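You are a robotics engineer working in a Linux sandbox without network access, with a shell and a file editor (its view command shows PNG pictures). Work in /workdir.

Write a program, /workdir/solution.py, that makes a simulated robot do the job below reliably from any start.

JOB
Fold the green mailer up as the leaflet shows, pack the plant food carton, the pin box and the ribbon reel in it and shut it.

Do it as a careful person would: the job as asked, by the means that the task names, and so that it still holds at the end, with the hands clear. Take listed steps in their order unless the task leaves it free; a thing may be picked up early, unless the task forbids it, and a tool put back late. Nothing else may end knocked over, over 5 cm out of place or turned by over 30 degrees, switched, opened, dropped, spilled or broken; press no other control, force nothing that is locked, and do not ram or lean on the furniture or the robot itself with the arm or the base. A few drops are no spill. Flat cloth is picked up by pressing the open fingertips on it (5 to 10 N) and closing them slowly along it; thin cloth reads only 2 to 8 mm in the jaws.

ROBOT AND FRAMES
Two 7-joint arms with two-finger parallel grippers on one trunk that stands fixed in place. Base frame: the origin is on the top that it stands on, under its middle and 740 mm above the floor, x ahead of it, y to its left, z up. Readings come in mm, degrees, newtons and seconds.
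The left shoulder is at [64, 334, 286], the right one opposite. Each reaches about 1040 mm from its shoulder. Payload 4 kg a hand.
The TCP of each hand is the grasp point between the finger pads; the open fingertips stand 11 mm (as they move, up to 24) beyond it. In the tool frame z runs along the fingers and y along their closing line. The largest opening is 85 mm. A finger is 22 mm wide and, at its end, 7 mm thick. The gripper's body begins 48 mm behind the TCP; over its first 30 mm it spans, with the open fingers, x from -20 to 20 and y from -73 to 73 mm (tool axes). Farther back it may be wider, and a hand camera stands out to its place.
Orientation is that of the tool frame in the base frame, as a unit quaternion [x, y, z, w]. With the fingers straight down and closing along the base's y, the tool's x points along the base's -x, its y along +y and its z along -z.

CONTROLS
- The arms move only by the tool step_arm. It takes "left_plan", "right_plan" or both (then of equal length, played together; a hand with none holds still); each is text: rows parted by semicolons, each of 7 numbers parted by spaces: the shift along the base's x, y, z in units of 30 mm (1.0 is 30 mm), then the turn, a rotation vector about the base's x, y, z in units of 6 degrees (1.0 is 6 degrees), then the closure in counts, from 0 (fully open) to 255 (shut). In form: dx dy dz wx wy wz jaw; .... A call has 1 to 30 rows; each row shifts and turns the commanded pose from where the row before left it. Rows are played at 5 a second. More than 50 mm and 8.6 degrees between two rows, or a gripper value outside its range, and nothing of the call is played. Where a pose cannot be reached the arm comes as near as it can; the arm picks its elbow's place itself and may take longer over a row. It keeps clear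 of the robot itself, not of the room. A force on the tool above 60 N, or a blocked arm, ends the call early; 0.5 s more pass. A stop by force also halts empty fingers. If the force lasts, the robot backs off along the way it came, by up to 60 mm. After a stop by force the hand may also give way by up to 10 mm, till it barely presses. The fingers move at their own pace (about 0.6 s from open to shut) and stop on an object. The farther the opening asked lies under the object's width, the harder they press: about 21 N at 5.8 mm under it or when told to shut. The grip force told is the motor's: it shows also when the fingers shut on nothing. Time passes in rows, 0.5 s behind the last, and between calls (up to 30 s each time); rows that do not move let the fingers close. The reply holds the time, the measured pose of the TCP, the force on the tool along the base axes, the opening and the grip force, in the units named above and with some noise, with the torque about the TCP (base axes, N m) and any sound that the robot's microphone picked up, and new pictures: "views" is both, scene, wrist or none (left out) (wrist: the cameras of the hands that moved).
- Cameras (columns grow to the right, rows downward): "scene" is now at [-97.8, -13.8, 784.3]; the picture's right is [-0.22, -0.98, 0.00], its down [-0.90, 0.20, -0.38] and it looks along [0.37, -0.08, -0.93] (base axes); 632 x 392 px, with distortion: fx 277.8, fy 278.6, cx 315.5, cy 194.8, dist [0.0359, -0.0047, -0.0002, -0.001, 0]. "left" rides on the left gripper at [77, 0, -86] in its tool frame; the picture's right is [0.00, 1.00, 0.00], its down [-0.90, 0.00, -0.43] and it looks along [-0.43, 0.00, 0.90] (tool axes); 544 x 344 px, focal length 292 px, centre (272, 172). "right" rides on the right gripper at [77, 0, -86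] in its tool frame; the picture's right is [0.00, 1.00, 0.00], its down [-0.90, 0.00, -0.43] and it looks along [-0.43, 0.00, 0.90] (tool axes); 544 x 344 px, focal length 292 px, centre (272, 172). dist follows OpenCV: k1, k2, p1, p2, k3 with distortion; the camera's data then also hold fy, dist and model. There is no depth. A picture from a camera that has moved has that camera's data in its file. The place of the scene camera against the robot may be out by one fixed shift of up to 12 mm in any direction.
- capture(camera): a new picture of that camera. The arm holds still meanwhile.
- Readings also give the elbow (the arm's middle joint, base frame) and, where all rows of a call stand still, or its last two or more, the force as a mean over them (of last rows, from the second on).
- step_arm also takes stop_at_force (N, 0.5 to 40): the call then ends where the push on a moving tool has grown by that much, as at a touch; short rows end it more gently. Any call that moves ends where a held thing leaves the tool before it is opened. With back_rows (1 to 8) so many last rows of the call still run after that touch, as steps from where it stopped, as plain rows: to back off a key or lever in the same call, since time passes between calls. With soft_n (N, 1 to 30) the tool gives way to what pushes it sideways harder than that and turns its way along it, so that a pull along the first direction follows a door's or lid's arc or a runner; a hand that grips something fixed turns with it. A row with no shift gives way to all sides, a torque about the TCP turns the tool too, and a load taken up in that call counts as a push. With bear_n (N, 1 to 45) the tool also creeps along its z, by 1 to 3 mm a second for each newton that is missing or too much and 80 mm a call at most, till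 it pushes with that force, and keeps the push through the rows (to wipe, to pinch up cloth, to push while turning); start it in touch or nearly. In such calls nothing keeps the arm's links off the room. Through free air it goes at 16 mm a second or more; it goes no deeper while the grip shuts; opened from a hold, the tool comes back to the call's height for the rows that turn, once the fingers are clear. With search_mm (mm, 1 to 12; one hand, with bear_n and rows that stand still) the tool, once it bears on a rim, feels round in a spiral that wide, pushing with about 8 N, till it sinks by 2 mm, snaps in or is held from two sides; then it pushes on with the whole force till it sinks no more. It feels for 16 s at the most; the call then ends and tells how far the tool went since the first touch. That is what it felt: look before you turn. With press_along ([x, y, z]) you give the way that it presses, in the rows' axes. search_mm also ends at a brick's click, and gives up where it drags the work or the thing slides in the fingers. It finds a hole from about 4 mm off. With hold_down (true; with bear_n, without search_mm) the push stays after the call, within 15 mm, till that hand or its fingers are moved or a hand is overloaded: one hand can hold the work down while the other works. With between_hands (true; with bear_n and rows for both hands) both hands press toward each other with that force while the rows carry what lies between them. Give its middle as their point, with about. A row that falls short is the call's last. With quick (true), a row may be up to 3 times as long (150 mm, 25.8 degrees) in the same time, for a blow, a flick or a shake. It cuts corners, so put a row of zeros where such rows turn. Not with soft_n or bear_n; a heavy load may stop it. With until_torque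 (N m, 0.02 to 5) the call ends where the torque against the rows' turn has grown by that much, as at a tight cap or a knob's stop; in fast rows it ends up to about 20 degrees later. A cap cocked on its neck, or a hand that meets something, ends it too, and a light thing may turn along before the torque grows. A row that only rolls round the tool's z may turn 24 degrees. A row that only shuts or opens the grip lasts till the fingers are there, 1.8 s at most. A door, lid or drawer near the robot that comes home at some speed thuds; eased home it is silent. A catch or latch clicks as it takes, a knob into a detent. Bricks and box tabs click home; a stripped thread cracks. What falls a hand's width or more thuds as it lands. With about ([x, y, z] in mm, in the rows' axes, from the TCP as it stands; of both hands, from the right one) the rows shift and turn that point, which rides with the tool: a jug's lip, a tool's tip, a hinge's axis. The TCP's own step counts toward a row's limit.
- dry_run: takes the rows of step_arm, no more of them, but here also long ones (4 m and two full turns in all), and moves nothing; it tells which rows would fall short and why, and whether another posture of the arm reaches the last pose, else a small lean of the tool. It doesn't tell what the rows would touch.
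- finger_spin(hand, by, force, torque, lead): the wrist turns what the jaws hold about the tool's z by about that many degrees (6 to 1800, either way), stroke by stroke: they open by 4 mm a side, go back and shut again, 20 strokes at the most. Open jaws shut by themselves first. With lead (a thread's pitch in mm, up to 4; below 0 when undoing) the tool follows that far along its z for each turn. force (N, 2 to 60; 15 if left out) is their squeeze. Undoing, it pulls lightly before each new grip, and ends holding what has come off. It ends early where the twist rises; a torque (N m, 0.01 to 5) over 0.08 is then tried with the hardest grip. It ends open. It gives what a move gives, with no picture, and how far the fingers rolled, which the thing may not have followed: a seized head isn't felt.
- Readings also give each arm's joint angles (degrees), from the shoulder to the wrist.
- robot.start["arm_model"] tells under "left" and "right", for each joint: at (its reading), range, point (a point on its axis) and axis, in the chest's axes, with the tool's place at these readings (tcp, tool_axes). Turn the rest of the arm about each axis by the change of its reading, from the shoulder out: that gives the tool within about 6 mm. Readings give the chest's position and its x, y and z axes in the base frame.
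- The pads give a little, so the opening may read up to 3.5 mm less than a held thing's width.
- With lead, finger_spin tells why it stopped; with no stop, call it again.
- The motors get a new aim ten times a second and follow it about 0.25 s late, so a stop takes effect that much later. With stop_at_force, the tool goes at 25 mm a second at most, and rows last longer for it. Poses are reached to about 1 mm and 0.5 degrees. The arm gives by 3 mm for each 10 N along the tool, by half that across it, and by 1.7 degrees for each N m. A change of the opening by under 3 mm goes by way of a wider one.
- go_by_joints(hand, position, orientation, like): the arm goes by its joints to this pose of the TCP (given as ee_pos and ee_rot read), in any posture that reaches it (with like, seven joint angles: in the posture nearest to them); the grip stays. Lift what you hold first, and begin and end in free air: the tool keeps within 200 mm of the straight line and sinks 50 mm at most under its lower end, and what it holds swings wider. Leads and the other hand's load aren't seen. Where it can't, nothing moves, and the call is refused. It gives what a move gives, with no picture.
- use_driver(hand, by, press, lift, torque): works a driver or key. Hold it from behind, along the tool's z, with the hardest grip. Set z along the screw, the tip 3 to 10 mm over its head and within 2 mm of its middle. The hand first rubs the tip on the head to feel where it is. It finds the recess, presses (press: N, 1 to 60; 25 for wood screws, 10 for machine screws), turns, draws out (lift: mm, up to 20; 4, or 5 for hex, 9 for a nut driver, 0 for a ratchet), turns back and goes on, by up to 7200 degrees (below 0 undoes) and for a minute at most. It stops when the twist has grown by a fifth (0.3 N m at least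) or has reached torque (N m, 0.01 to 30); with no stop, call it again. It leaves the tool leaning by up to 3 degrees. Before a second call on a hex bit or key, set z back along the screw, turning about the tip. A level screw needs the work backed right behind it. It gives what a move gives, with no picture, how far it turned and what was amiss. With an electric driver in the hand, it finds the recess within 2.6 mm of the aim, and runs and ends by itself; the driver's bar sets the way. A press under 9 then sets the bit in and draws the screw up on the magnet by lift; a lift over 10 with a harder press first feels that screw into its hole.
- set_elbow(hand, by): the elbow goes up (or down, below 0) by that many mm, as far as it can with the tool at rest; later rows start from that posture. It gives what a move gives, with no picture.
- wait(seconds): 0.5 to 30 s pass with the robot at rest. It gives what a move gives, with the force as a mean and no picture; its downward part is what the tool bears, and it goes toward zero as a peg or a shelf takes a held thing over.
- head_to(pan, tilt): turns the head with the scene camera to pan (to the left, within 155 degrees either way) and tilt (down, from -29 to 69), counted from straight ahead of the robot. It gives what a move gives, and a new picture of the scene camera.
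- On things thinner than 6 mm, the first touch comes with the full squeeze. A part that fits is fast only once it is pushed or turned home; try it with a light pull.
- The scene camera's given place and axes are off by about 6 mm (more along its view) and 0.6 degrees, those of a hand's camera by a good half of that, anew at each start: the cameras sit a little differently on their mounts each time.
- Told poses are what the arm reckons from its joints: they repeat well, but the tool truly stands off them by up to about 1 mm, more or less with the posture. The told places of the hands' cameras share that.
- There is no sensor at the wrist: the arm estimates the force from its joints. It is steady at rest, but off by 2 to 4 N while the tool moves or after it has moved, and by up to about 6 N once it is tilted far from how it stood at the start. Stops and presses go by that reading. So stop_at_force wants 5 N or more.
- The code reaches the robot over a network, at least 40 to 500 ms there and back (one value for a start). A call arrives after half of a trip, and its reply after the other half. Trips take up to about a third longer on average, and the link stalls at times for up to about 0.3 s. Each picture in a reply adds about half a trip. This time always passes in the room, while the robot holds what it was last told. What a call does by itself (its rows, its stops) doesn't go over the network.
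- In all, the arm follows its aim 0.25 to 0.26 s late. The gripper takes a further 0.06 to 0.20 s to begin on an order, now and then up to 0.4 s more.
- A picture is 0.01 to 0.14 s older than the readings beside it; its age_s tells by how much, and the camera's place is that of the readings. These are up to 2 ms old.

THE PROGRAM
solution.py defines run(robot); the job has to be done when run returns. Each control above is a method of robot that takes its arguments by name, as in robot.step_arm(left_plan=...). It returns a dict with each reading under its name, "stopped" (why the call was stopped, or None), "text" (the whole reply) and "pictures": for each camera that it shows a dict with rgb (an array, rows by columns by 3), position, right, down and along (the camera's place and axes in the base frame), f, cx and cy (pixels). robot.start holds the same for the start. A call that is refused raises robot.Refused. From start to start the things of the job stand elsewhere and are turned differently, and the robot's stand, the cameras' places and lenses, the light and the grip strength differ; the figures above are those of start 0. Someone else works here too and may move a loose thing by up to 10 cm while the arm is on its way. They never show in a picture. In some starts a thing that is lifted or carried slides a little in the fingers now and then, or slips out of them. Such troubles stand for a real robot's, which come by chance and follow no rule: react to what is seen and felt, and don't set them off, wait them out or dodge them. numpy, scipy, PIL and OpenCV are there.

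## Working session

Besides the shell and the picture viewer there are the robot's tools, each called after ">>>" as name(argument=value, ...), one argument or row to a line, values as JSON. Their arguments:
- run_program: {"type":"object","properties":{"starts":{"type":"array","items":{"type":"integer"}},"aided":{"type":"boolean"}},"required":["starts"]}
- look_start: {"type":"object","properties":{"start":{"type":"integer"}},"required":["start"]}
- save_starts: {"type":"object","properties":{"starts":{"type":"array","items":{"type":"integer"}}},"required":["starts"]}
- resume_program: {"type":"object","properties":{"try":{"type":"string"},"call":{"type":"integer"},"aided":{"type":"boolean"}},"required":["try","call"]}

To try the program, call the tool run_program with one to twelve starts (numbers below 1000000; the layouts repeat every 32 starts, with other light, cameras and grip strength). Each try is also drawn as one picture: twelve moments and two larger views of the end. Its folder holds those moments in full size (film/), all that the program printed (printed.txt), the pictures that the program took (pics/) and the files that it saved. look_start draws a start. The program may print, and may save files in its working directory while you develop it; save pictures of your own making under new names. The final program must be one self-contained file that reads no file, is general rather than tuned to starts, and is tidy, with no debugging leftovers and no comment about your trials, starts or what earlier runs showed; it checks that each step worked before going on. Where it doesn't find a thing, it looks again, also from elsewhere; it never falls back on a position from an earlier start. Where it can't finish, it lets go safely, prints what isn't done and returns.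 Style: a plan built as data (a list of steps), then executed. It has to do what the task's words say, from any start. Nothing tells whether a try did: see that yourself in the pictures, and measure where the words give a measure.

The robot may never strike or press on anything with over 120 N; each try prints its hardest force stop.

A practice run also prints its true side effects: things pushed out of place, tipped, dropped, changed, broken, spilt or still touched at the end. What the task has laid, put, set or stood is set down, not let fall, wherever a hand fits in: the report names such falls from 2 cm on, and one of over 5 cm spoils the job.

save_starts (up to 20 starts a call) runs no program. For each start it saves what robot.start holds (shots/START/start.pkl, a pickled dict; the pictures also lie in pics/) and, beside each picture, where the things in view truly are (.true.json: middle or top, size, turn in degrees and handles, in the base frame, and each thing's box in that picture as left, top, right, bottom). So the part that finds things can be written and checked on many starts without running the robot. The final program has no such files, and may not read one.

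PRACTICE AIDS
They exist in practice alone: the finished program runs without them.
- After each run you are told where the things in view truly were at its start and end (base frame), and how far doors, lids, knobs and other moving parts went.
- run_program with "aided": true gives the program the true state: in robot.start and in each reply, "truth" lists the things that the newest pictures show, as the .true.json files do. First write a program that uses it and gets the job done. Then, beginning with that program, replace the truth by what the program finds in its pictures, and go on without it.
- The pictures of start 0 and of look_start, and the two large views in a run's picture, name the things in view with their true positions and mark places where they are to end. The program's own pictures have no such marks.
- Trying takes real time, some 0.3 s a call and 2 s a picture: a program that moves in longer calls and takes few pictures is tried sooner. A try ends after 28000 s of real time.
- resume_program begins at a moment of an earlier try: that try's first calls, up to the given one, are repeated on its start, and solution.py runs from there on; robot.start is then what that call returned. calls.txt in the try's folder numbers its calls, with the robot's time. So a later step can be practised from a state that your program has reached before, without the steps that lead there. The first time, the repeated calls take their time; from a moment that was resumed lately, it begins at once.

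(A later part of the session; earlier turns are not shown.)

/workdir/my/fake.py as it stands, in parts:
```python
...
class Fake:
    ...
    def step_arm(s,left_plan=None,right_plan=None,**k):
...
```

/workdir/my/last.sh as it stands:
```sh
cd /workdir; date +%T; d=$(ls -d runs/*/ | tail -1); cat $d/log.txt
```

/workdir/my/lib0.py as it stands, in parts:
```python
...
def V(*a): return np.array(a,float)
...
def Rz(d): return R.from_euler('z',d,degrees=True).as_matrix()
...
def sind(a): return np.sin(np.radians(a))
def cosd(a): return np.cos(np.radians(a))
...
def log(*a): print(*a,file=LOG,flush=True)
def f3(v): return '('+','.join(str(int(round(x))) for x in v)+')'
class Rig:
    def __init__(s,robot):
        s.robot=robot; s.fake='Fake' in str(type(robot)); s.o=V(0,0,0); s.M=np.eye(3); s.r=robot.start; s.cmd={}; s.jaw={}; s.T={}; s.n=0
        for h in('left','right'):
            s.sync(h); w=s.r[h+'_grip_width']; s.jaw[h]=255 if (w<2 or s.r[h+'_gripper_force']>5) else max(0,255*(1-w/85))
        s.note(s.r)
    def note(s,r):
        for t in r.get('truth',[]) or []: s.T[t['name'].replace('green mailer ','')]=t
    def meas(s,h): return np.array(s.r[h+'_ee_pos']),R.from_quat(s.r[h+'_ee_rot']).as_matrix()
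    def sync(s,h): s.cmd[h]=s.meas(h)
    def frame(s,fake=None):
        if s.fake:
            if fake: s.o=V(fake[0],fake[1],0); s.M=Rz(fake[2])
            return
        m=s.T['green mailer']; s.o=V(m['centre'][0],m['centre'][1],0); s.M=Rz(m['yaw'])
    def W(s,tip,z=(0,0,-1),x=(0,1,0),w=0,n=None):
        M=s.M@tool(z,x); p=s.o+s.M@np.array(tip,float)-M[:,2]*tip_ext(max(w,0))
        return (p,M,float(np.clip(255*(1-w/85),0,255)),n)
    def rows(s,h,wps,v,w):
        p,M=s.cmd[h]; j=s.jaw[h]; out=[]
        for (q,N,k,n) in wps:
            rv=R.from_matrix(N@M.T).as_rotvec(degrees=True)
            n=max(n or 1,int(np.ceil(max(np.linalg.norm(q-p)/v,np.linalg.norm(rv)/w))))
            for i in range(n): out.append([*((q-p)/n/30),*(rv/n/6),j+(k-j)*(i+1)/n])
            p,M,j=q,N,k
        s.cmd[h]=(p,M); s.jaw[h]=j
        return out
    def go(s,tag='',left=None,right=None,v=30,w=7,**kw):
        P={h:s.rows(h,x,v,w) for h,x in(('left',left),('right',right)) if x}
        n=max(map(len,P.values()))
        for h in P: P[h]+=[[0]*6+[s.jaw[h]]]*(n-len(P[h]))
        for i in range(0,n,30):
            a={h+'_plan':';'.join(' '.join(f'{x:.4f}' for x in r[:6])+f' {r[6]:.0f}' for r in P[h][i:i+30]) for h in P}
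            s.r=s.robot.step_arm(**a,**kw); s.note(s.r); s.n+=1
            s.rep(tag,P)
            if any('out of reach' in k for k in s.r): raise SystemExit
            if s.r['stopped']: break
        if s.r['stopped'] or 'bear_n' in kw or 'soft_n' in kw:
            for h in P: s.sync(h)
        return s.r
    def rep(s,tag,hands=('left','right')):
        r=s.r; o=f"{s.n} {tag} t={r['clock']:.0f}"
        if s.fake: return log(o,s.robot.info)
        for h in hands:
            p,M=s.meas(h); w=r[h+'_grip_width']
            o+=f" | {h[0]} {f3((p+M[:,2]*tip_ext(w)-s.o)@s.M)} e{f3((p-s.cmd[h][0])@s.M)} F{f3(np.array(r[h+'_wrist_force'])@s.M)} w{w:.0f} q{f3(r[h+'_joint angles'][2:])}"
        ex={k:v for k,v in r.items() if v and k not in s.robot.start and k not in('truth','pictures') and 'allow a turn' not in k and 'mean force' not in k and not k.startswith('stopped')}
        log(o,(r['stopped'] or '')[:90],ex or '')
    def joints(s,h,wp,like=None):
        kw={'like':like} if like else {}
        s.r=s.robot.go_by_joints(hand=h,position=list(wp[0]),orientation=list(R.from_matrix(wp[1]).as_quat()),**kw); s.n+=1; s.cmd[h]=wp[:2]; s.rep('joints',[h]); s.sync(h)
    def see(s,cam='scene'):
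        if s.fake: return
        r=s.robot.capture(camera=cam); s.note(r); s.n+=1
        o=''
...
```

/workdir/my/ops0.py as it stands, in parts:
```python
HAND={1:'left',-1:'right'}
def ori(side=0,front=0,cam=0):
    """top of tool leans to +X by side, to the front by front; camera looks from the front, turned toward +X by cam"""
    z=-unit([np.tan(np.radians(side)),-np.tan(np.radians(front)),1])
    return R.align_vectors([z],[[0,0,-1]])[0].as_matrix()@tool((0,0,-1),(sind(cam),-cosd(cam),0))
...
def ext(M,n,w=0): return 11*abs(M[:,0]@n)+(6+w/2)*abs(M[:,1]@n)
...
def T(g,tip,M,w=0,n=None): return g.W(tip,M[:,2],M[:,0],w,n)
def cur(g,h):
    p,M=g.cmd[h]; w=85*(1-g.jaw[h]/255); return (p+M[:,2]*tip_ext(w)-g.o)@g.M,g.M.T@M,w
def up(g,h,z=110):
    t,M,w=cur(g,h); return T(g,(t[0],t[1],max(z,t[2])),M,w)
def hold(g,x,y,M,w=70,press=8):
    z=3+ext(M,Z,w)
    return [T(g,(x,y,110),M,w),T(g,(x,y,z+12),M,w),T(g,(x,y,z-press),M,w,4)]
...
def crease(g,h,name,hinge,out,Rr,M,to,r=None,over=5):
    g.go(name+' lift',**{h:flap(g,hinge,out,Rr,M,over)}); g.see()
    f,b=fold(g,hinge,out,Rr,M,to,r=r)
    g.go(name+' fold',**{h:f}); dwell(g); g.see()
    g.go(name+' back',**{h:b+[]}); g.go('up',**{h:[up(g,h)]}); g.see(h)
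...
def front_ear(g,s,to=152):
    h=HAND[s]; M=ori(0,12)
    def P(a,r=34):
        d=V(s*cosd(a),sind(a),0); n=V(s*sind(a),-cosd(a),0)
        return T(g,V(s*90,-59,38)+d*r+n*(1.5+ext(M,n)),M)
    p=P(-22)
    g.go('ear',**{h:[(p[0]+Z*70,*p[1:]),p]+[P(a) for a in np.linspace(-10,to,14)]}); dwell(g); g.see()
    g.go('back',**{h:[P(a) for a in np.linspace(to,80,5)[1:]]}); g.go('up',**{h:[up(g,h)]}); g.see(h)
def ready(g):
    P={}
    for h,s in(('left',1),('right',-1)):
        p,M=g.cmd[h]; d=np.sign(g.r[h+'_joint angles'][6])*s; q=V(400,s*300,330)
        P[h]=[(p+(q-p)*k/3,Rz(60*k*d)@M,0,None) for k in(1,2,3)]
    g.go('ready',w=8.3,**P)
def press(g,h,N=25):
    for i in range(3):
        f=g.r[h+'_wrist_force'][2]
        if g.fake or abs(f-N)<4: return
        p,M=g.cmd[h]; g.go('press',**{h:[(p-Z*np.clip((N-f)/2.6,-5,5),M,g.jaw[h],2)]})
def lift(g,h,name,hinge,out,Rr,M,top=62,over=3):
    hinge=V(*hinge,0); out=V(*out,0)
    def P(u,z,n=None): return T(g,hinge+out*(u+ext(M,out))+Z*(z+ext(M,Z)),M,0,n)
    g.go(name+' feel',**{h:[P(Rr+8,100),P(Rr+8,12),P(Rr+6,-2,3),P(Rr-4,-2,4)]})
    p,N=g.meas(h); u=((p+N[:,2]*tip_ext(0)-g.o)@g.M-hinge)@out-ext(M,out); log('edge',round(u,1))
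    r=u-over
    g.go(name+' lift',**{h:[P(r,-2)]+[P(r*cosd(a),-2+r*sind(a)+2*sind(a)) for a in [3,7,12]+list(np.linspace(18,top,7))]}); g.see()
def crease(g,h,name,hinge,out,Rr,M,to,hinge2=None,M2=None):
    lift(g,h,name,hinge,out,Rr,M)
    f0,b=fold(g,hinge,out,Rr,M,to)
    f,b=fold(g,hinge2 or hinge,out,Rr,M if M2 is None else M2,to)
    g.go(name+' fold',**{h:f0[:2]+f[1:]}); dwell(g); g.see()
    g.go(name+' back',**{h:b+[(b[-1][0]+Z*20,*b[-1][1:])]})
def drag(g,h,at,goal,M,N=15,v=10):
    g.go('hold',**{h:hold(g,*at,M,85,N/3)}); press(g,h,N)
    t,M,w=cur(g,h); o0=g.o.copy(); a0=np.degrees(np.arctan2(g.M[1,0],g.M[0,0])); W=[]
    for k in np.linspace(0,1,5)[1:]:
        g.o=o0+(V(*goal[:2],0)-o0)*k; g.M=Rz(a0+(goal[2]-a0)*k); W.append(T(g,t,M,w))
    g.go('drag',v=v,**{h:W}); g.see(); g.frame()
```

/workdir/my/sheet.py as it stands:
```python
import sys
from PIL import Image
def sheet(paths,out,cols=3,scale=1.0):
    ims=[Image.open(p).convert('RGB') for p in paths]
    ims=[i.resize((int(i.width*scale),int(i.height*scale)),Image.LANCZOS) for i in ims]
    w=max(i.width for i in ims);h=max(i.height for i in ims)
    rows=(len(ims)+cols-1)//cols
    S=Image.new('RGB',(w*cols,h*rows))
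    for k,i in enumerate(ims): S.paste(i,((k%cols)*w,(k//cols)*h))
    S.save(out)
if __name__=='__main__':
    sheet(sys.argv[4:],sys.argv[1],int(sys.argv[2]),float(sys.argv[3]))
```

```bash
cd /workdir; python3 - <<'E'
s=open('my/lib0.py').read()
a=s.index("    def rows(s,h,wps,v,w):"); b=s.index("    def rep(s,tag")
s=s[:a]+'''    def rows(s,h,wps,v,w):
        p,M=s.cmd[h]; j=s.jaw[h]; out=[]
        for (q,N,k,n) in wps:
            rv=R.from_matrix(N@M.T).as_rotvec(degrees=True)
            n=max(n or 1,int(np.ceil(max(np.linalg.norm(q-p)/v,np.linalg.norm(rv)/w))))
            for t in np.arange(1,n+1)/n: out.append((p+(q-p)*t,R.from_rotvec(rv*t,degrees=True).as_matrix()@M,j+(k-j)*t))
            p,M,j=q,N,k
        return out
    def go(s,tag='',left=None,right=None,v=30,w=7,**kw):
        P={h:s.rows(h,x,v,w) for h,x in(('left',left),('right',right)) if x}
        n=max(map(len,P.values()))
        for h in P: P[h]+=[P[h][-1]]*(n-len(P[h]))
        i=0
        while i<n:
            a={}
            for h in P:
                L=[]
                for q,N,k in P[h][i:i+30]:
                    p,M=s.cmd[h]
                    L.append(' '.join(f'{x:.4f}' for x in [*((q-p)/30),*(R.from_matrix(N@M.T).as_rotvec(degrees=True)/6)])+f' {k:.0f}')
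                    s.cmd[h]=(q,N); s.jaw[h]=k
                a[h+'_plan']=';'.join(L)
            s.r=s.robot.step_arm(**a,**kw); s.note(s.r); s.n+=1
            st=s.r['stopped']
            if st and 'left the tool' in st:
                log('   ',st[:200])
                for h in P: s.sync(h)
                i+=int(st.split('row ')[1].split()[0])-1 if 'row ' in st else 29; i=min(i,n-1); continue
            s.rep(tag,P)
            if any('out of reach' in k for k in s.r): raise SystemExit
            if st: break
            i+=30
        if s.r['stopped'] or 'bear_n' in kw or 'soft_n' in kw:
            for h in P: s.sync(h)
        return s.r
'''+s[b:]
open('my/lib0.py','w').write(s)
s=open('my/ops0.py').read()
s=s.replace("def crease(g,h,name,hinge,out,Rr,M,to,hinge2=None,M2=None):\n    lift(g,h,name,hinge,out,Rr,M)","def crease(g,h,name,hinge,out,Rr,M,to,hinge2=None,M2=None,over=3):\n    lift(g,h,name,hinge,out,Rr,M,over=over)")
s+='''
def carry(g,h,goal,v=20):
    t,M,w=cur(g,h); o0=g.o.copy(); a0=np.degrees(np.arctan2(g.M[1,0],g.M[0,0])); W=[]
    for k in np.linspace(0,1,5)[1:]:
        g.o=o0+(V(*goal[:2],0)-o0)*k; g.M=Rz(a0+(goal[2]-a0)*k); W.append(T(g,t,M,w))
    g.go('carry',v=v,**{h:W}); g.see()
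def by_ear(g,s,goal):
    h=HAND[s]; M=ori(0,25); t=V(s*91,92,26)
    g.go('pinch',**{h:[T(g,t+Z*60,M,40),T(g,t,M,40),T(g,t,M,0,4),T(g,t,M,0,2)]})
    carry(g,h,goal)
    g.go('let go',**{h:[T(g,t,M,30,3),T(g,t+Z*50,M,30)]}); g.see(); g.frame()
def back_wall(g,s,hh=25,over=5):
    h=HAND[s]; M=ori(0,18)
    def P(a,o,n=None):
        v=64.7-o; c=V(s*90.5,56.5+v*cosd(a)-hh*sind(a),1.5+v*sind(a)+hh*cosd(a))
        return T(g,c-M[:,0]*11,M,0,n)
    p=P(0,-10)
    g.go('behind',**{h:[(p[0]+Z*50,*p[1:]),p,P(0,over-2,3)]})
    g.go('raise',**{h:[P(a,over) for a in np.linspace(3,45,8)]}); g.see()
    g.go('raise',**{h:[P(a,over) for a in np.linspace(50,91,8)]}); g.see()
def side(g,s,L=48,W=56):
    h=HAND[s]; M=ori(0,18)
    def P(a,b,w=W,L=L,n=None):
        d=lambda t:V(s*cosd(t),0,sind(t))
        c=V(s*93.2,0,1.5)+69*d(a)+7*d(a+np.clip(b-60,0,90))+L*d(a+b)+1.5*d(a+b-90)
        x=np.interp(a+b,[170,190],[7,0])
        return T(g,c+V(s*(x+w/2),0,ext(M,Z)),M,w,n)
    def Q(b):
        x=86.2+L*cosd(90+b)+1.5*cosd(b)
        return P(90,b,min(W,max(95.5-x,0)))
    p=P(0,12,L=78)
    g.go('under',**{h:[(p[0]+Z*80,*p[1:]),p,P(0,18,L=60),P(0,35),P(0,45),P(5,50),P(12,55),P(20,60),P(30,60)]}); g.see()
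    g.go('wall',**{h:[P(a,60) for a in np.linspace(38,91,8)]}); g.see()
    g.go('over',**{h:[P(91,b) for b in(70,80,90)]+[Q(b) for b in (100,110,120,130)]}); g.see()
    g.go('down',**{h:[Q(b) for b in np.linspace(137,180,8)]}); g.see()
    t,M,w=cur(g,h); g.go('pinch',**{h:[T(g,(s*89.7,0,t[2]),M,0,4)]}); g.see()
'''
open('my/ops0.py','w').write(s)
E
cat > my/e2.py <<'E'
def run(robot):
    g=Rig(robot); g.frame((252,-53,93)); ready(g)
    drag(g,'right',(0,10),(160,15,89),ori(0,0),15,10)
    if g.fake: g.frame((188,0,90))
    g.go('up',right=[up(g,'right',20)])
    for s in(1,-1):
        g.frame(); h=HAND[s]; o=HAND[-s]
        g.go('hold',**{h:[T(g,(s*150,-140,130),ori(0,0))],o:hold(g,-s*66,32,ori(0,3),60)}); press(g,o)
        if s==1: crease(g,h,'front',(-26,-56.5),(0,-1),69,ori(0,0),142,(72,-56.5),ori(15,15),over=7)
        front_ear(g,s,158)
        lift(g,h,'inner',(s*169.2,0),(s,0),66,ori(0,22),70)
        t,M,w=cur(g,h); g.go('up',**{h:[T(g,t+V(s*6,0,10),M),T(g,t+V(s*10,0,40),M)]})
        crease(g,h,'bear',(s*90,75),(s,0),50,ori(0,30),162,None,ori(s*8,30))
        g.go('up',**{o:[up(g,o)]}); g.see(); g.see(o)
    g.frame()
    g.go('aside',left=[T(g,(200,-100,150),ori(0,10),60)])
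    by_ear(g,-1,(280,135,90))
    g.go('hold',left=hold(g,40,0,ori(0,15),50)); press(g,'left')
    back_wall(g,-1); press(g,'right',18); g.see(); g.see('left')
    g.go('up',left=[up(g,'left')]); g.see(); g.frame()
    side(g,1); g.see('left')
E
cat my/lib0.py my/ops0.py my/e2.py > solution.py; python3 my/fake.py 27 | cut -c1-150
```

```text
1 ready t=6 l:D487 q5 0 q6 68-78 q7 149 r:D492 q5 -0 q6 76-78 q7 -165 gap 304 mast 254 leaf 32
2 hold t=10 r:D333 q5 0 q6 15-75 q7 54 gap 251 mast 129 leaf 52
3 drag t=14 r:D333 q5 -0 q6 15-18 q7 76 gap 230 mast 32 leaf 59
4 up t=15 r:D361 q5 -0 q6 22-22 q7 76 gap 230 mast 32 leaf 142
5 hold t=18 l:D369 q5 -0 q6 43-74 q7 -34 r:D290 q5 15 q6 11-37 q7 73 gap 131 mast 33 leaf 54
6 front feel t=22 l:D382 q5 -0 q6 31-48 q7 -54 gap 28 mast 56 leaf -16
edge 65.0
7 front lift t=25 l:D432 q5 -0 q6 31-37 q7 -58 gap -5 mast 56 leaf -2
8 front fold t=30 l:D301 q5 -47 q6 28-41 q7 -57 gap 4 mast 56 leaf -41
9 front back t=32 l:D312 q5 -43 q6 31-47 q7 -9 gap 48 mast 56 leaf 36
10 ear t=37 l:D325 q5 -21 q6 32-50 q7 -35 gap 31 mast 56 leaf 25
11 back t=38 l:D328 q5 -17 q6 32-34 q7 -34 gap 37 mast 56 leaf 74
12 up t=40 l:D334 q5 -14 q6 37-47 q7 -36 gap 50 mast 56 leaf 87
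13 inner feel t=44 l:D268 q5 -17 q6 25-50 q7 -31 gap 79 mast 56 leaf 57
edge 62.0
14 inner lift t=47 l:D272 q5 -18 q6 26-40 q7 -14 gap 139 mast 56 leaf 57
15 up t=48 l:D299 q5 -15 q6 42-49 q7 -16 gap 147 mast 56 leaf 91
16 bear feel t=51 l:D283 q5 -37 q6 32-52 q7 -20 gap 64 mast 56 leaf 104
edge 46.0
17 bear lift t=54 l:D292 q5 -37 q6 33-41 q7 -15 gap 48 mast 56 leaf 104
18 bear fold t=59 l:D257 q5 -47 q6 31-44 q7 -17 gap 1 mast 48 leaf 113
19 bear back t=61 l:D297 q5 -46 q6 38-49 q7 -13 gap 10 mast 51 leaf 118
20 up t=63 r:D295 q5 9 q6 17-37 q7 63 gap 32 mast 56 leaf 137
21 hold t=66 l:D290 q5 -30 q6 11-45 q7 -63 r:D326 q5 4 q6 38-43 q7 59 gap 37 mast 56 leaf 54
22 ear t=71 r:D325 q5 17 q6 32-50 q7 35 gap 31 mast 56 leaf 25
23 back t=72 r:D328 q5 17 q6 32-34 q7 35 gap 37 mast 56 leaf 74
24 up t=74 r:D334 q5 14 q6 37-47 q7 36 gap 50 mast 56 leaf 87
25 inner feel t=77 r:D268 q5 17 q6 25-50 q7 31 gap 79 mast 56 leaf 57
edge 62.0
26 inner lift t=80 r:D272 q5 18 q6 26-40 q7 14 gap 139 mast 56 leaf 57
27 up t=82 r:D299 q5 15 q6 42-49 q7 16 gap 147 mast 56 leaf 91
28 bear feel t=85 r:D283 q5 37 q6 32-52 q7 20 gap 64 mast 56 leaf 104
edge 46.0
29 bear lift t=88 r:D292 q5 37 q6 33-41 q7 15 gap 48 mast 56 leaf 104
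30 bear fold t=93 r:D257 q5 47 q6 31-44 q7 17 gap 1 mast 48 leaf 113
31 bear back t=95 r:D297 q5 46 q6 38-49 q7 13 gap 10 mast 51 leaf 118
32 up t=96 l:D295 q5 -9 q6 17-37 q7 -63 gap 32 mast 56 leaf 137
33 aside t=99 l:D322 q5 -7 q6 39-54 q7 -56 gap 54 mast 68 leaf 72
34 pinch t=101 r:D300 q5 39 q6 33-46 q7 29 gap 182 mast 35 leaf 72
35 carry t=105 r:D314 q5 36 q6 35-51 q7 35 gap 41 mast 45 leaf 62
36 let go t=106 r:D463 q5 26 q6 51-58 q7 38 gap 36 mast 109 leaf 62
37 hold t=109 l:D344 q5 -13 q6 30-53 q7 -21 gap 20 mast 109 leaf -9
38 behind t=111 r:D421 q5 25 q6 41-53 q7 48 gap 51 mast 62 leaf -9
39 raise t=114 r:D429 q5 24 q6 43-50 q7 44 gap 44 mast 78 leaf -9
40 raise t=116 r:D454 q5 20 q6 51-54 q7 44 gap 31 mast 116 leaf -9
41 up t=118 l:D348 q5 -12 q6 35-51 q7 -21 gap 3 mast 161 leaf 5
42 under t=122 l:D331 q5 8 q6 35-51 q7 -17 gap 30 mast 161 leaf -5
43 wall t=125 l:D346 q5 -7 q6 51-54 q7 -14 gap 45 mast 161 leaf 36
44 over t=127 l:D353 q5 -9 q6 42-51 q7 -14 gap 27 mast 161 leaf 9
45 down t=129 l:D345 q5 -10 q6 38-41 q7 -12 gap 35 mast 161 leaf -1
46 pinch t=131 l:D345 q5 -9 q6 38-38 q7 -10 gap 53 mast 161 leaf -1
```

```bash
cd /workdir; sed -i 's/(-26,-56.5)/(22,-56.5)/' my/e2.py; cat > my/mk.sh <<'E'
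cd /workdir; cat my/lib0.py my/ops0.py my/e2.py > solution.py
E
sh my/mk.sh; python3 my/fake.py 27 | sed -n 6,10p
```

```text
6 front feel t=22 l:D380 q5 0 q6 26-44 q7 -50 gap 47 mast 56 leaf -16
edge 65.0
7 front lift t=25 l:D393 q5 0 q6 26-33 q7 -54 gap 19 mast 56 leaf -2
8 front fold t=29 l:D301 q5 -47 q6 28-41 q7 -53 gap 24 mast 56 leaf -41
9 front back t=32 l:D312 q5 -43 q6 31-47 q7 -9 gap 48 mast 56 leaf 36
```

>>> run_program(
  starts=[27],
  aided=true,
)

```text
start 27: the program crashed; ended at 70 s after 33 calls; force stops 0; side effects: none; picture: runs/014_start27/film.png
truly, at the start (base frame, mm): green mailer middle [252.0, -53.0, 2.0], turned 93.0 degrees; plant food carton middle [298.0, -399.0, 8.0], turned 116.0 degrees; green mailer inside top [248.0, -53.0, 3.0], turned 93.0 degrees; pin box middle [242.0, 330.0, 8.0], turned 108.0 degrees; ribbon reel middle [133.0, 195.0, 8.0], turned 179.0 degrees; green mailer right front ear middle [337.0, 66.0, 2.0], turned to -0.0 degrees (shut 90.0, open 0.0); green mailer right inner wall middle [243.0, 150.0, 2.0], turned to 0.0 degrees (shut 90.0, open 0.0); green mailer right wall top middle [245.0, 113.0, 2.0], turned to 0.0 degrees (shut 90.0, open 0.0); green mailer right outer wall middle [247.0, 75.0, 2.0], turned to -0.0 degrees (shut 90.0, open 0.0); green mailer front wall middle [343.0, -49.0, 2.0], turned to 0.0 degrees (shut 90.0, open 0.0); green mailer left front ear middle [347.0, -164.0, 2.0], turned to -0.0 degrees (shut 90.0, open 0.0); green mailer left inner wall middle [261.0, -256.0, 2.0], turned to 0.0 degrees (shut 90.0, open 0.0); green mailer right back ear middle [158.0, 58.0, 2.0], turned to 0.0 degrees (shut 90.0, open 0.0); green mailer left wall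 top middle [260.0, -218.0, 2.0], turned to 0.0 degrees (shut 90.0, open 0.0); green mailer left outer wall middle [258.0, -181.0, 2.0], turned to -0.0 degrees (shut 90.0, open 0.0); green mailer back wall middle [161.0, -57.0, 2.0], turned to -0.0 degrees (shut 90.0, open 0.0)
truly, at the end (base frame, mm): green mailer middle [176.0, -17.0, 2.0], turned 97.0 degrees; plant food carton middle [298.0, -399.0, 8.0], turned 116.0 degrees; green mailer inside top [172.0, -17.0, 3.0], turned 97.0 degrees; pin box middle [242.0, 330.0, 8.0], turned 108.0 degrees; ribbon reel middle [71.0, 194.0, 8.0], turned 179.0 degrees; green mailer left outer wall middle [192.0, -144.0, 2.0], turned to 0.0 degrees (shut 90.0, open 0.0); green mailer left back ear middle [101.0, -142.0, 3.0], turned to 1.2 degrees (shut 90.0, open 0.0); green mailer back wall middle [86.0, -28.0, 3.0], turned to 2.3 degrees (shut 90.0, open 0.0); green mailer front wall middle [240.0, -9.0, 35.0], turned to 76.0 degrees (shut 90.0, open 0.0); green mailer left wall top middle [196.0, -181.0, 2.0], turned to 0.5 degrees (shut 90.0, open 0.0); green mailer right back ear middle [73.0, 87.0, 3.0], turned to 0.3 degrees (shut 90.0, open 0.0); green mailer right outer wall middle [160.0, 110.0, 2.0], turned to -0.0 degrees (shut 90.0, open 0.0); green mailer right front ear middle [224.0, 105.0, 34.0], turned to 4.1 degrees (shut 90.0, open 0.0); green mailer right wall top middle [156.0, 148.0, 2.0], turned to 0.7 degrees (shut 90.0, open 0.0); green mailer right inner wall middle [152.0, 181.0, 18.0], turned to 27.8 degrees (shut 90.0, open 0.0); green mailer left inner wall middle [201.0, -218.0, 2.0], turned to -0.0 degrees (shut 90.0, open 0.0)
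truly, parts that move: green mailer right front ear turns from 90 (shut) to 0 (open) degrees: -0 at the start, -1.1 to 4.1 on the way, 4.1 at the end; green mailer right inner wall turns from 90 (shut) to 0 (open) degrees: 0 at the start, 0 to 62.8 on the way, 27.8 at the end; green mailer right wall top turns from 90 (shut) to 0 (open) degrees: 0 at the start, 0 to 4.1 on the way, 0.7 at the end; green mailer right outer wall turns from 90 (shut) to 0 (open) degrees: -0 at the start, -0.1 to -0 on the way, -0 at the end; green mailer front wall turns from 90 (shut) to 0 (open) degrees: 0 at the start, 0 to 134.9 on the way, 76 at the end; green mailer left front ear turns from 90 (shut) to 0 (open) degrees: -0 at the start, -1.1 to -0 on the way, -1.1 at the end; green mailer left inner wall turns from 90 (shut) to 0 (open) degrees: 0 at the start, 0 to 0 on the way, -0 at the end; green mailer right back ear turns from 90 (shut) to 0 (open) degrees: 0 at the start, 0 to 0.3 on the way, 0.3 at the end
Traceback (most recent call last):
  File "solution.py", line 221, in run
    g.go('up',**{o:[up(g,o)]}); g.see(); g.see(o)
    ~~~~^^^^^^^^^^^^^^^^^^^^^^
  File "solution.py", line 63, in go
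    s.r=s.robot.step_arm(**a,**kw); s.note(s.r); s.n+=1
        ~~~~~~~~~~~~~~~~^^^^^^^^^^
Refused: row 1 steps farther than a row can; nothing moved
```

```bash
cd /workdir; sh my/last.sh | sed 's/ q([^)]*)//g' | cut -c1-200
```

```text
15:28:40
1 ready t=5 | l (345,-166,318) e(0,0,-1) F(-1,2,1) w85 | r (-255,-135,320) e(0,0,1) F(0,0,0) w85  
2 hold t=10 | r (-1,10,3) e(-1,0,5) F(-1,1,12) w86  
3 drag t=13 | r (-2,7,2) e(-2,-3,4) F(-2,-6,10) w86  
4 SEE [185.0, -13.0, 2.0] yaw 92.0 tilt 0 
5 up t=14 | r (28,34,20) e(-1,0,0) F(0,0,-1) w85  
6 hold t=17 | l (150,-140,129) e(0,0,-1) F(-1,2,2) w0 | r (-67,32,2) e(-1,0,6) F(-3,2,21) w62  
7 press t=18 | r (-67,32,2) e(-1,0,8) F(-3,2,24) w62  
8 front feel t=22 | l (21,-137,-1) e(0,-4,1) F(-1,-4,5) w0  
edge 69.1
9 front lift t=25 | l (22,-99,54) e(0,-2,0) F(1,-3,3) w0  
10 SEE [183.0, -12.0, 2.0] yaw 93.0 tilt 0 FW=62 
11 front fold t=29 | l (72,-25,41) e(0,0,0) F(-1,-2,3) w0  
13 SEE [183.0, -12.0, 2.0] yaw 93.0 tilt 0 RFE=-1 LFE=-1 FW=135 
14 front back t=35 | l (72,-89,116) e(0,1,-1) F(-1,1,1) w0  
15 ear t=40 | l (63,-34,37) e(-1,0,-1) F(1,0,2) w0  
17 SEE [176.0, -18.0, 2.0] yaw 97.0 tilt 0 RFE=1 FW=118 LBE=1 BW=2 RWT=1 LLW=1 
18 back t=44 | l (105,-27,37) e(0,1,-1) F(-3,0,3) w0  
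19 up t=46 | l (105,-26,109) e(0,1,-1) F(-1,0,0) w0  
20 SEE [176.0, -17.0, 2.0] yaw 97.0 tilt 0 LBE=1 BW=2 RFE=4 FW=76 RWT=1 LLW=1 L=2 
21 inner feel t=49 | l (242,1,3) e(5,1,1) F(12,-3,5) w0  
edge 66.9
22 inner lift t=52 | l (200,-1,66) e(3,-1,2) F(6,-3,12) w0  
23 SEE [176.0, -17.0, 2.0] yaw 97.0 tilt 0 RIW=63 LBE=1 BW=2 RWT=4 RFE=4 FW=76 LLW=1 
24 up t=54 | l (207,1,102) e(0,1,-2) F(0,2,0) w0  
25 bear feel t=57 | l (147,77,7) e(5,2,3) F(7,-2,16) w0  
edge 51.4
26 bear lift t=59 | l (118,76,47) e(-1,1,-1) F(-1,2,2) w0  
27 SEE [176.0, -17.0, 2.0] yaw 97.0 tilt 0 LBE=1 RWT=1 BW=2 RIW=28 RFE=4 FW=76 
28 bear fold t=64 | l (61,75,20) e(0,0,-1) F(1,0,1) w0  
30 SEE [176.0, -17.0, 2.0] yaw 97.0 tilt 0 LBE=1 BW=2 RWT=1 FW=76 RFE=4 RIW=28 
31 bear back t=69 | l (99,75,102) e(0,0,-1) F(-1,2,0) w0  
    stopped in row 3 (right hand): the held thing left the tool; the commanded pose is now the measured one
```

```bash
cd /workdir; ls runs/014_start27/film runs/014_start27/pics/*.png; python3 my/sheet.py my/a.png 2 1.0 runs/014_start27/pics/0{14,18,23,26}_scene.png 2>&1 | tail -1
```

```text
runs/014_start27/pics/000_left.png
runs/014_start27/pics/000_right.png
runs/014_start27/pics/000_scene.png
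runs/014_start27/pics/006_scene.png
runs/014_start27/pics/014_scene.png
runs/014_start27/pics/018_scene.png
runs/014_start27/pics/023_scene.png
runs/014_start27/pics/026_left.png
runs/014_start27/pics/030_scene.png
runs/014_start27/pics/035_scene.png
runs/014_start27/pics/039_scene.png

runs/014_start27/film:
00_0s.png
01_13s.png
02_13s.png
03_25s.png
04_25s.png
05_33s.png
06_39s.png
07_49s.png
08_52s.png
09_59s.png
10_67s.png
11_70s.png
FileNotFoundError: [Errno 2] No such file or directory: 'runs/014_start27/pics/026_scene.png'
```

```bash
cd /workdir; python3 my/sheet.py my/a.png 2 1.0 runs/014_start27/pics/0{18,23}_scene.png runs/014_start27/pics/026_left.png runs/014_start27/pics/035_scene.png
```

```text
(no output)
```

View /workdir/my/a.png

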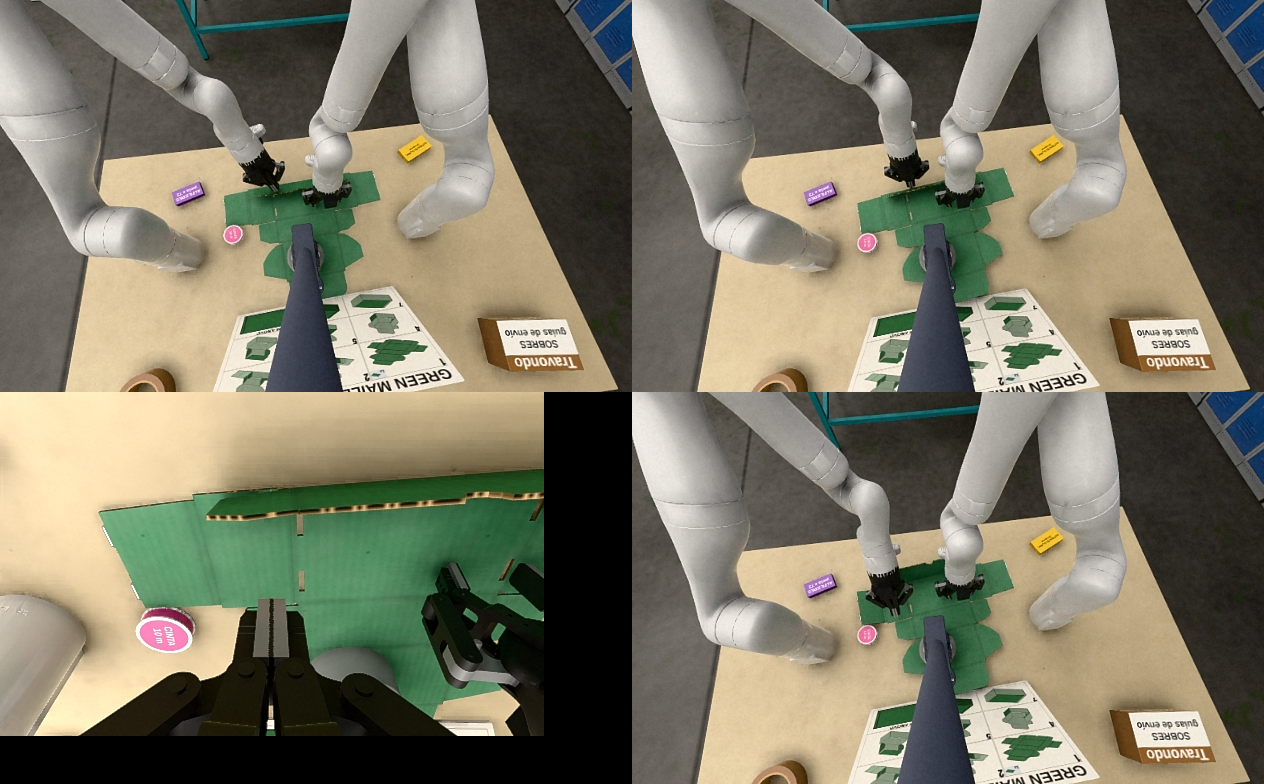

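```bash
cd /workdir; cat > my/lay.py <<'E'
import json
for s in range(32):
    T={}
    for c in ['scene','left','right']:
        for t in json.load(open(f'shots/{s}/pics/000_{c}.true.json'))['things']: T[t['name']]=t
    f=lambda n:'%5d %5d %4d'%(*T[n]['centre'][:2],T[n]['yaw']) if n in T else '      ?         '
    print('%2d'%s,' | '.join(f(n) for n in['green mailer','plant food carton','pin box','ribbon reel']))
E
python3 my/lay.py
```

```text
 0   242  -137  128 |   234  -528 -173 |   308    91  -49 |   144   170  125
 1   179   -11  101 |   177  -536  132 |   329    94  -80 |   253   281   44
 2   226   -25  108 |   264  -346  118 |   206   395  125 |   217   263  122
 3   254  -255   96 |    80  -550  147 |   266   106 -128 |    22   128  -20
 4    77   152  -86 |   274   437    3 |    16  -197  -39 |   221   -61  -45
 5   280  -165   98 |   207  -521  -33 |    91   104   81 |   154   202  -60
 6    99  -161  -88 |    53   168   -6 |   348  -404  152 |   233  -358  -30
 7   114   164 -112 |   154   589  -37 |   125  -137  157 |   326  -139 -125
 8   122  -160  -99 |   177   154   -5 |   198  -422  -63 |    86  -553  118
 9   233   -23  109 |   260  -382 -154 |    35   201  176 |   164   289  128
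10   128   156  -78 |   315   410  126 |   138  -167 -108 |   288  -129   87
11   193  -280  -84 |   301    16   66 |   110  -693  158 |       ?         
12   244   109   71 |   259  -309 -102 |   260   429   59 |   397   261 -141
13   302    46  101 |   280  -257  113 |   234   349  159 |   385   280 -112
14   108   141  -89 |   284   470   74 |   126  -207 -147 |   279   -46  -79
15   165   117 -119 |   188   444   50 |    36  -164    8 |   215  -169  179
16   164  -141   57 |   181  -430 -157 |   182   142  -27 |    20   192   69
17   121   165  -79 |       ?          |   127  -145  154 |   292   -12  -77
18   289  -157  110 |   262  -545  119 |   335    81  -29 |   148   205  -44
19   177   -71  125 |    50  -564   22 |   245   139  158 |    23   200   80
20   140   149  -63 |   299   421  167 |   211  -168 -125 |    94  -125  112
21   210  -434  -59 |   138   -96   14 |   460  -675  -77 |   518  -433   64
22   114  -156  -82 |   150   164 -127 |   327  -341  -59 |   225  -427 -158
23   215  -272   81 |    35  -595  -53 |   242    74  -21 |    38    94  107
24   181    71 -122 |   263   433  116 |   155  -216   10 |   335  -197   70
25   291    86  111 |   134  -206  102 |   342   364  156 |    75   231  146
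26   203  -443  -65 |    15  -127 -122 |   519  -592    4 |   521  -448  144
27   252   -53   93 |   298  -399  116 |   242   330  108 |   133   195  179
28   210   204 -113 |   144   573  -99 |   129  -150  172 |   267   -32  157
29   108  -161  -99 |    60   176  -59 |    43  -536  177 |   322  -419 -155
30   247  -178   65 |   225  -613  -62 |   207   148  -52 |   109    88  -85
31   223   -81   67 |   261  -443   42 |   351   204 -158 |   183   228   83
```

```bash
cd /workdir; python3 - <<'E'
s=open('my/lib0.py').read()
a=s.index("                log('   ',st[:200])"); b=s.index("            s.rep(tag,P)\n")
s=s[:a]+'''                for h in P: s.sync(h)
                i+=int(st.split('row ')[1].split()[0])-1 if 'row ' in st else 29; i=min(i,n-1)
                return s.go(tag+'*',**{h:[(*x,None) for x in P[h][i:]] for h in P},v=v+1,w=w+.1,**kw)
'''+s[b:]
s=s.replace("""        for h in hands:
            p,M=s.meas(h); w=r[h+'_grip_width']
""","""        for h in('left','right'):
            p,M=s.meas(h); w=r[h+'_grip_width']
            if h not in hands:
                if np.linalg.norm(r[h+'_wrist_force'])>6: o+=f" | ({h[0]} F{f3(np.array(r[h+'_wrist_force'])@s.M)})"
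                continue
""")
open('my/lib0.py','w').write(s)
s=open('my/ops0.py').read()
s=s.replace("h=HAND[s]; M=ori(0,12)\n    def P(a,r=34):","h=HAND[s]; M=ori(0,7)\n    def P(a,r=41):").replace("V(s*90,-59,38)","V(s*90,-58,8)").replace("(p[0]+Z*70,*p[1:]),p]+[P(a) for a in np.linspace(-10,to,14)]","(p[0]+Z*90,*p[1:]),p]+[P(a) for a in np.linspace(-10,to,14)]").replace("p=P(-22)","p=P(-28,48)")
open('my/ops0.py','w').write(s)
E
cat > my/e2.py <<'E'
def run(robot):
    d=-1; A=HAND[d]; B=HAND[-d]
    g=Rig(robot); g.frame((223,-81,67)); ready(g)
    drag(g,'right',(0,10),(215,-55,100),ori(0,0),15,10)
    if g.fake: g.frame((215,-60,90))
    g.go('up',right=[up(g,'right',100)])
    for s in(d,-d):
        g.frame(); h=HAND[s]; o=HAND[-s]
        g.go('aside',**{h:[T(g,(s*150,-140,130),ori(0,0))]})
        g.go('hold',**{o:hold(g,-s*66,32,ori(0,3),60)}); press(g,o)
        if s==d: crease(g,h,'front',(22*s,-56.5),(0,-1),69,ori(0,0),146,(72*s,-56.5),ori(15*s,15),over=7)
        front_ear(g,s,158)
        lift(g,h,'inner',(s*169.2,0),(s,0),66,ori(0,22),70)
        t,M,w=cur(g,h); g.go('up',**{h:[T(g,t+V(s*6,0,10),M),T(g,t+V(s*10,0,40),M)]})
        crease(g,h,'bear',(s*90,75),(s,0),50,ori(0,30),162,None,ori(s*8,30))
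        g.go('up',**{o:[up(g,o)]}); g.see(o)
    g.frame()
    g.go('aside',**{A:[T(g,(d*220,-100,150),ori(0,10),60)]})
    by_ear(g,-d,(280,135*d,90))
    g.go('hold',**{A:hold(g,40*d,0,ori(0,15),50)}); press(g,A)
    back_wall(g,-d); press(g,B,18); g.see(A)
    g.go('up',**{A:[up(g,A,20),T(g,(d*80,0,110),ori(0,15),50)]}); g.see(); g.frame()
    side(g,d); g.see(A)
E
sh my/mk.sh; python3 my/fake.py 31 | awk '{for(i=1;i<=NF;i++){if($i=="gap"&&$(i+1)<12)print; if($i~/:D/&&substr($i,4)+0<262)print}}'; cat > my/last.sh <<'E'
cd /workdir; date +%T; d=$(ls -d runs/*/ | tail -1); cat $d/log.txt | sed 's/ q([^)]*)//g; s/\.0//g; s/ tilt 0//' | cut -c1-220
E
```

```text
19 bear fold t=63 r:D258 q5 40 q6 32-43 q7 -13 gap 1 mast 70 leaf 90
19 bear fold t=63 r:D258 q5 40 q6 32-43 q7 -13 gap 1 mast 70 leaf 90
20 bear back t=65 r:D284 q5 38 q6 37-51 q7 7 gap 10 mast 70 leaf 95
23 hold t=72 r:D250 q5 27 q6 5-46 q7 52 gap 130 mast 104 leaf 31
32 bear fold t=99 l:D314 q5 -42 q6 38-50 q7 -24 gap 1 mast 61 leaf 90
33 bear back t=101 l:D357 q5 -41 q6 44-53 q7 -20 gap 11 mast 62 leaf 95
34 up t=102 r:D256 q5 11 q6 13-35 q7 52 gap 32 mast 66 leaf 113
```

>>> run_program(
  starts=[31],
  aided=true,
)

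```text
start 31: the program ran to its end; ended at 49 s after 16 calls; force stops 0; side effects: sample box is still touched; sample box right side is still touched; picture: runs/015_start31/film.png
truly, at the start (base frame, mm): green mailer middle [223.0, -81.0, 2.0], turned 67.0 degrees; plant food carton middle [261.0, -443.0, 8.0], turned 42.0 degrees; green mailer inside top [220.0, -79.0, 3.0], turned 67.0 degrees; pin box middle [351.0, 204.0, 8.0], turned -158.0 degrees; ribbon reel middle [183.0, 228.0, 8.0], turned 83.0 degrees; green mailer right inner wall middle [301.0, 107.0, 2.0], turned to 0.0 degrees (shut 90.0, open 0.0); green mailer right wall top middle [287.0, 72.0, 2.0], turned to 0.0 degrees (shut 90.0, open 0.0); green mailer right front ear middle [350.0, -9.0, 2.0], turned to -0.0 degrees (shut 90.0, open 0.0); green mailer left front ear middle [262.0, -221.0, 2.0], turned to -0.0 degrees (shut 90.0, open 0.0); green mailer right outer wall middle [273.0, 38.0, 2.0], turned to -0.0 degrees (shut 90.0, open 0.0); green mailer front wall middle [307.0, -116.0, 2.0], turned to 0.0 degrees (shut 90.0, open 0.0); green mailer right back ear middle [185.0, 60.0, 2.0], turned to 0.0 degrees (shut 90.0, open 0.0); green mailer left outer wall middle [174.0, -199.0, 2.0], turned to -0.0 degrees (shut 90.0, open 0.0); green mailer left wall top middle [160.0, -234.0, 2.0], turned to 0.0 degrees (shut 90.0, open 0.0); green mailer left inner wall middle [145.0, -268.0, 2.0], turned to 0.0 degrees (shut 90.0, open 0.0)
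truly, at the end (base frame, mm): green mailer middle [225.0, -74.0, 2.0], turned 68.0 degrees; plant food carton middle [261.0, -443.0, 8.0], turned 42.0 degrees; green mailer inside top [221.0, -73.0, 3.0], turned 68.0 degrees; pin box middle [351.0, 204.0, 8.0], turned -158.0 degrees; ribbon reel middle [183.0, 228.0, 8.0], turned 83.0 degrees; green mailer left front ear middle [264.0, -214.0, 11.0], turned to -1.2 degrees (shut 90.0, open 0.0); green mailer left outer wall middle [177.0, -193.0, 2.0], turned to 0.0 degrees (shut 90.0, open 0.0); green mailer right outer wall middle [272.0, 45.0, 2.0], turned to 0.0 degrees (shut 90.0, open 0.0); green mailer left wall top middle [163.0, -228.0, 2.0], turned to -0.0 degrees (shut 90.0, open 0.0); green mailer right back ear middle [184.0, 66.0, 2.0], turned to 0.0 degrees (shut 90.0, open 0.0); green mailer back wall middle [140.0, -40.0, 2.0], turned to 0.0 degrees (shut 90.0, open 0.0); green mailer left inner wall middle [149.0, -262.0, 2.0], turned to -0.0 degrees (shut 90.0, open 0.0); green mailer right wall top middle [287.0, 80.0, 2.0], turned to 0.0 degrees (shut 90.0, open 0.0); green mailer right front ear middle [349.0, 0.0, 12.0], turned to 0.0 degrees (shut 90.0, open 0.0); green mailer front wall middle [307.0, -107.0, 12.0], turned to 17.6 degrees (shut 90.0, open 0.0); green mailer right inner wall middle [300.0, 114.0, 2.0], turned to -0.0 degrees (shut 90.0, open 0.0)
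truly, parts that move: green mailer right inner wall turns from 90 (shut) to 0 (open) degrees: 0 at the start, 0 to 0 on the way, -0 at the end; green mailer right wall top turns from 90 (shut) to 0 (open) degrees: 0 at the start, 0 to 0 on the way, 0 at the end; green mailer right front ear turns from 90 (shut) to 0 (open) degrees: -0 at the start, -0 to -0 on the way, 0 at the end; green mailer left front ear turns from 90 (shut) to 0 (open) degrees: -0 at the start, -1.2 to -0 on the way, -1.2 at the end; green mailer right outer wall turns from 90 (shut) to 0 (open) degrees: -0 at the start, -0 to -0 on the way, 0 at the end; green mailer front wall turns from 90 (shut) to 0 (open) degrees: 0 at the start, 0 to 60.8 on the way, 17.6 at the end; green mailer right back ear turns from 90 (shut) to 0 (open) degrees: 0 at the start, 0 to 0 on the way, 0 at the end; green mailer left outer wall turns from 90 (shut) to 0 (open) degrees: -0 at the start, -0 to 0.1 on the way, 0 at the end
```

```bash
cd /workdir; sh my/last.sh
```

```text
15:37:53
1 ready t=6 | l (421,-14,320) e(1,1,0) F(-1,-1,0) w85 | r (-134,-249,318) e(-1,-1,-1) F(0,-1,0) w85  
2 hold t=10 | r (-1,9,3) e(-1,-1,4) F(-2,-2,16) w86  
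3 drag t=13 | r (-4,12,2) e(-3,2,4) F(-4,3,14) w87  
4 SEE [227, -74, 2] yaw 69 
5 up t=15 | r (7,26,99) e(-1,-1,-1) F(0,-2,1) w85  
6 aside t=18 | r (-151,-141,129) e(-1,-1,-1) F(0,-1,0) w0  
7 hold t=23 | l (67,32,2) e(1,0,6) F(1,3,16) w62  
8 press t=25 | l (67,32,2) e(1,0,9) F(3,2,22) w64  
9 front feel t=28 | (l F(4,2,23)) | r (-22,-137,-1) e(0,-4,1) F(1,-7,4) w0  
edge 69.1
10 front lift t=32 | (l F(3,5,23)) | r (-23,-99,55) e(-1,-2,0) F(0,-7,0) w0  
11 SEE [224, -74, 2] yaw 68 FW=61 
12 front fold t=38 | (l F(1,5,22)) | r (-72,-23,39) e(0,-2,0) F(0,-1,0) w0  
14 SEE [225, -74, 2] yaw 68 FW=30 
15 front back t=45 | (l F(1,3,22)) | r (-72,-87,117) e(0,-1,0) F(0,0,0) w0  
16 ear t=48 | (l F(2,3,22)) | r (-132,-50,8) e(-75,-20,0) F(0,-1,-1) w0  {'right hand out of reach, approached as far as the arm can': 'row 11 (row 11: joint 4 at its end (1 is at the shoulder); short by 8 mm and 0 degre
```

```bash
cd /workdir; cat > my/e3.py <<'E'
def run(robot):
    g=Rig(robot); g.frame((223,-81,67)); ready(g); h='left'; k=1 if g.o[1]<0 else -1
    for name,M,w,N,v in [('open',ori(0,0),85,12,10),('shut',ori(0,0),0,12,10),('slow',ori(0,0),0,12,3),('fast',ori(0,0),0,12,25),('hard',ori(0,0),0,35,10),('leany',ori(0,25),0,12,10),('leanx',ori(-30,0),0,12,10)]:
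        g.frame(); g.M=Rz(90); z=3+ext(M,Z,w); o=g.o.copy()
        g.go(name,**{h:[T(g,(0,0,25),M,w,3),T(g,(0,0,z+5),M,w),T(g,(0,0,z-1-N/3),M,w,3)]})
        g.go(name,**{h:[T(g,(k*50,0,z-1-N/3),M,w)]},v=v); g.see(); g.frame(); log('FOLLOW',name,(g.o-o)[1]*k/50); k=-k
        g.go('up',**{h:[up(g,h,20)]})
E
cat my/lib0.py my/ops0.py my/e3.py > solution.py; python3 my/fake.py 31 | tail -3
```

```text
FOLLOW leanx 0.0
22 up t=46 l:D553 q5 9 q6 72-72 q7 -78 gap 112 mast 82 leaf 79
```

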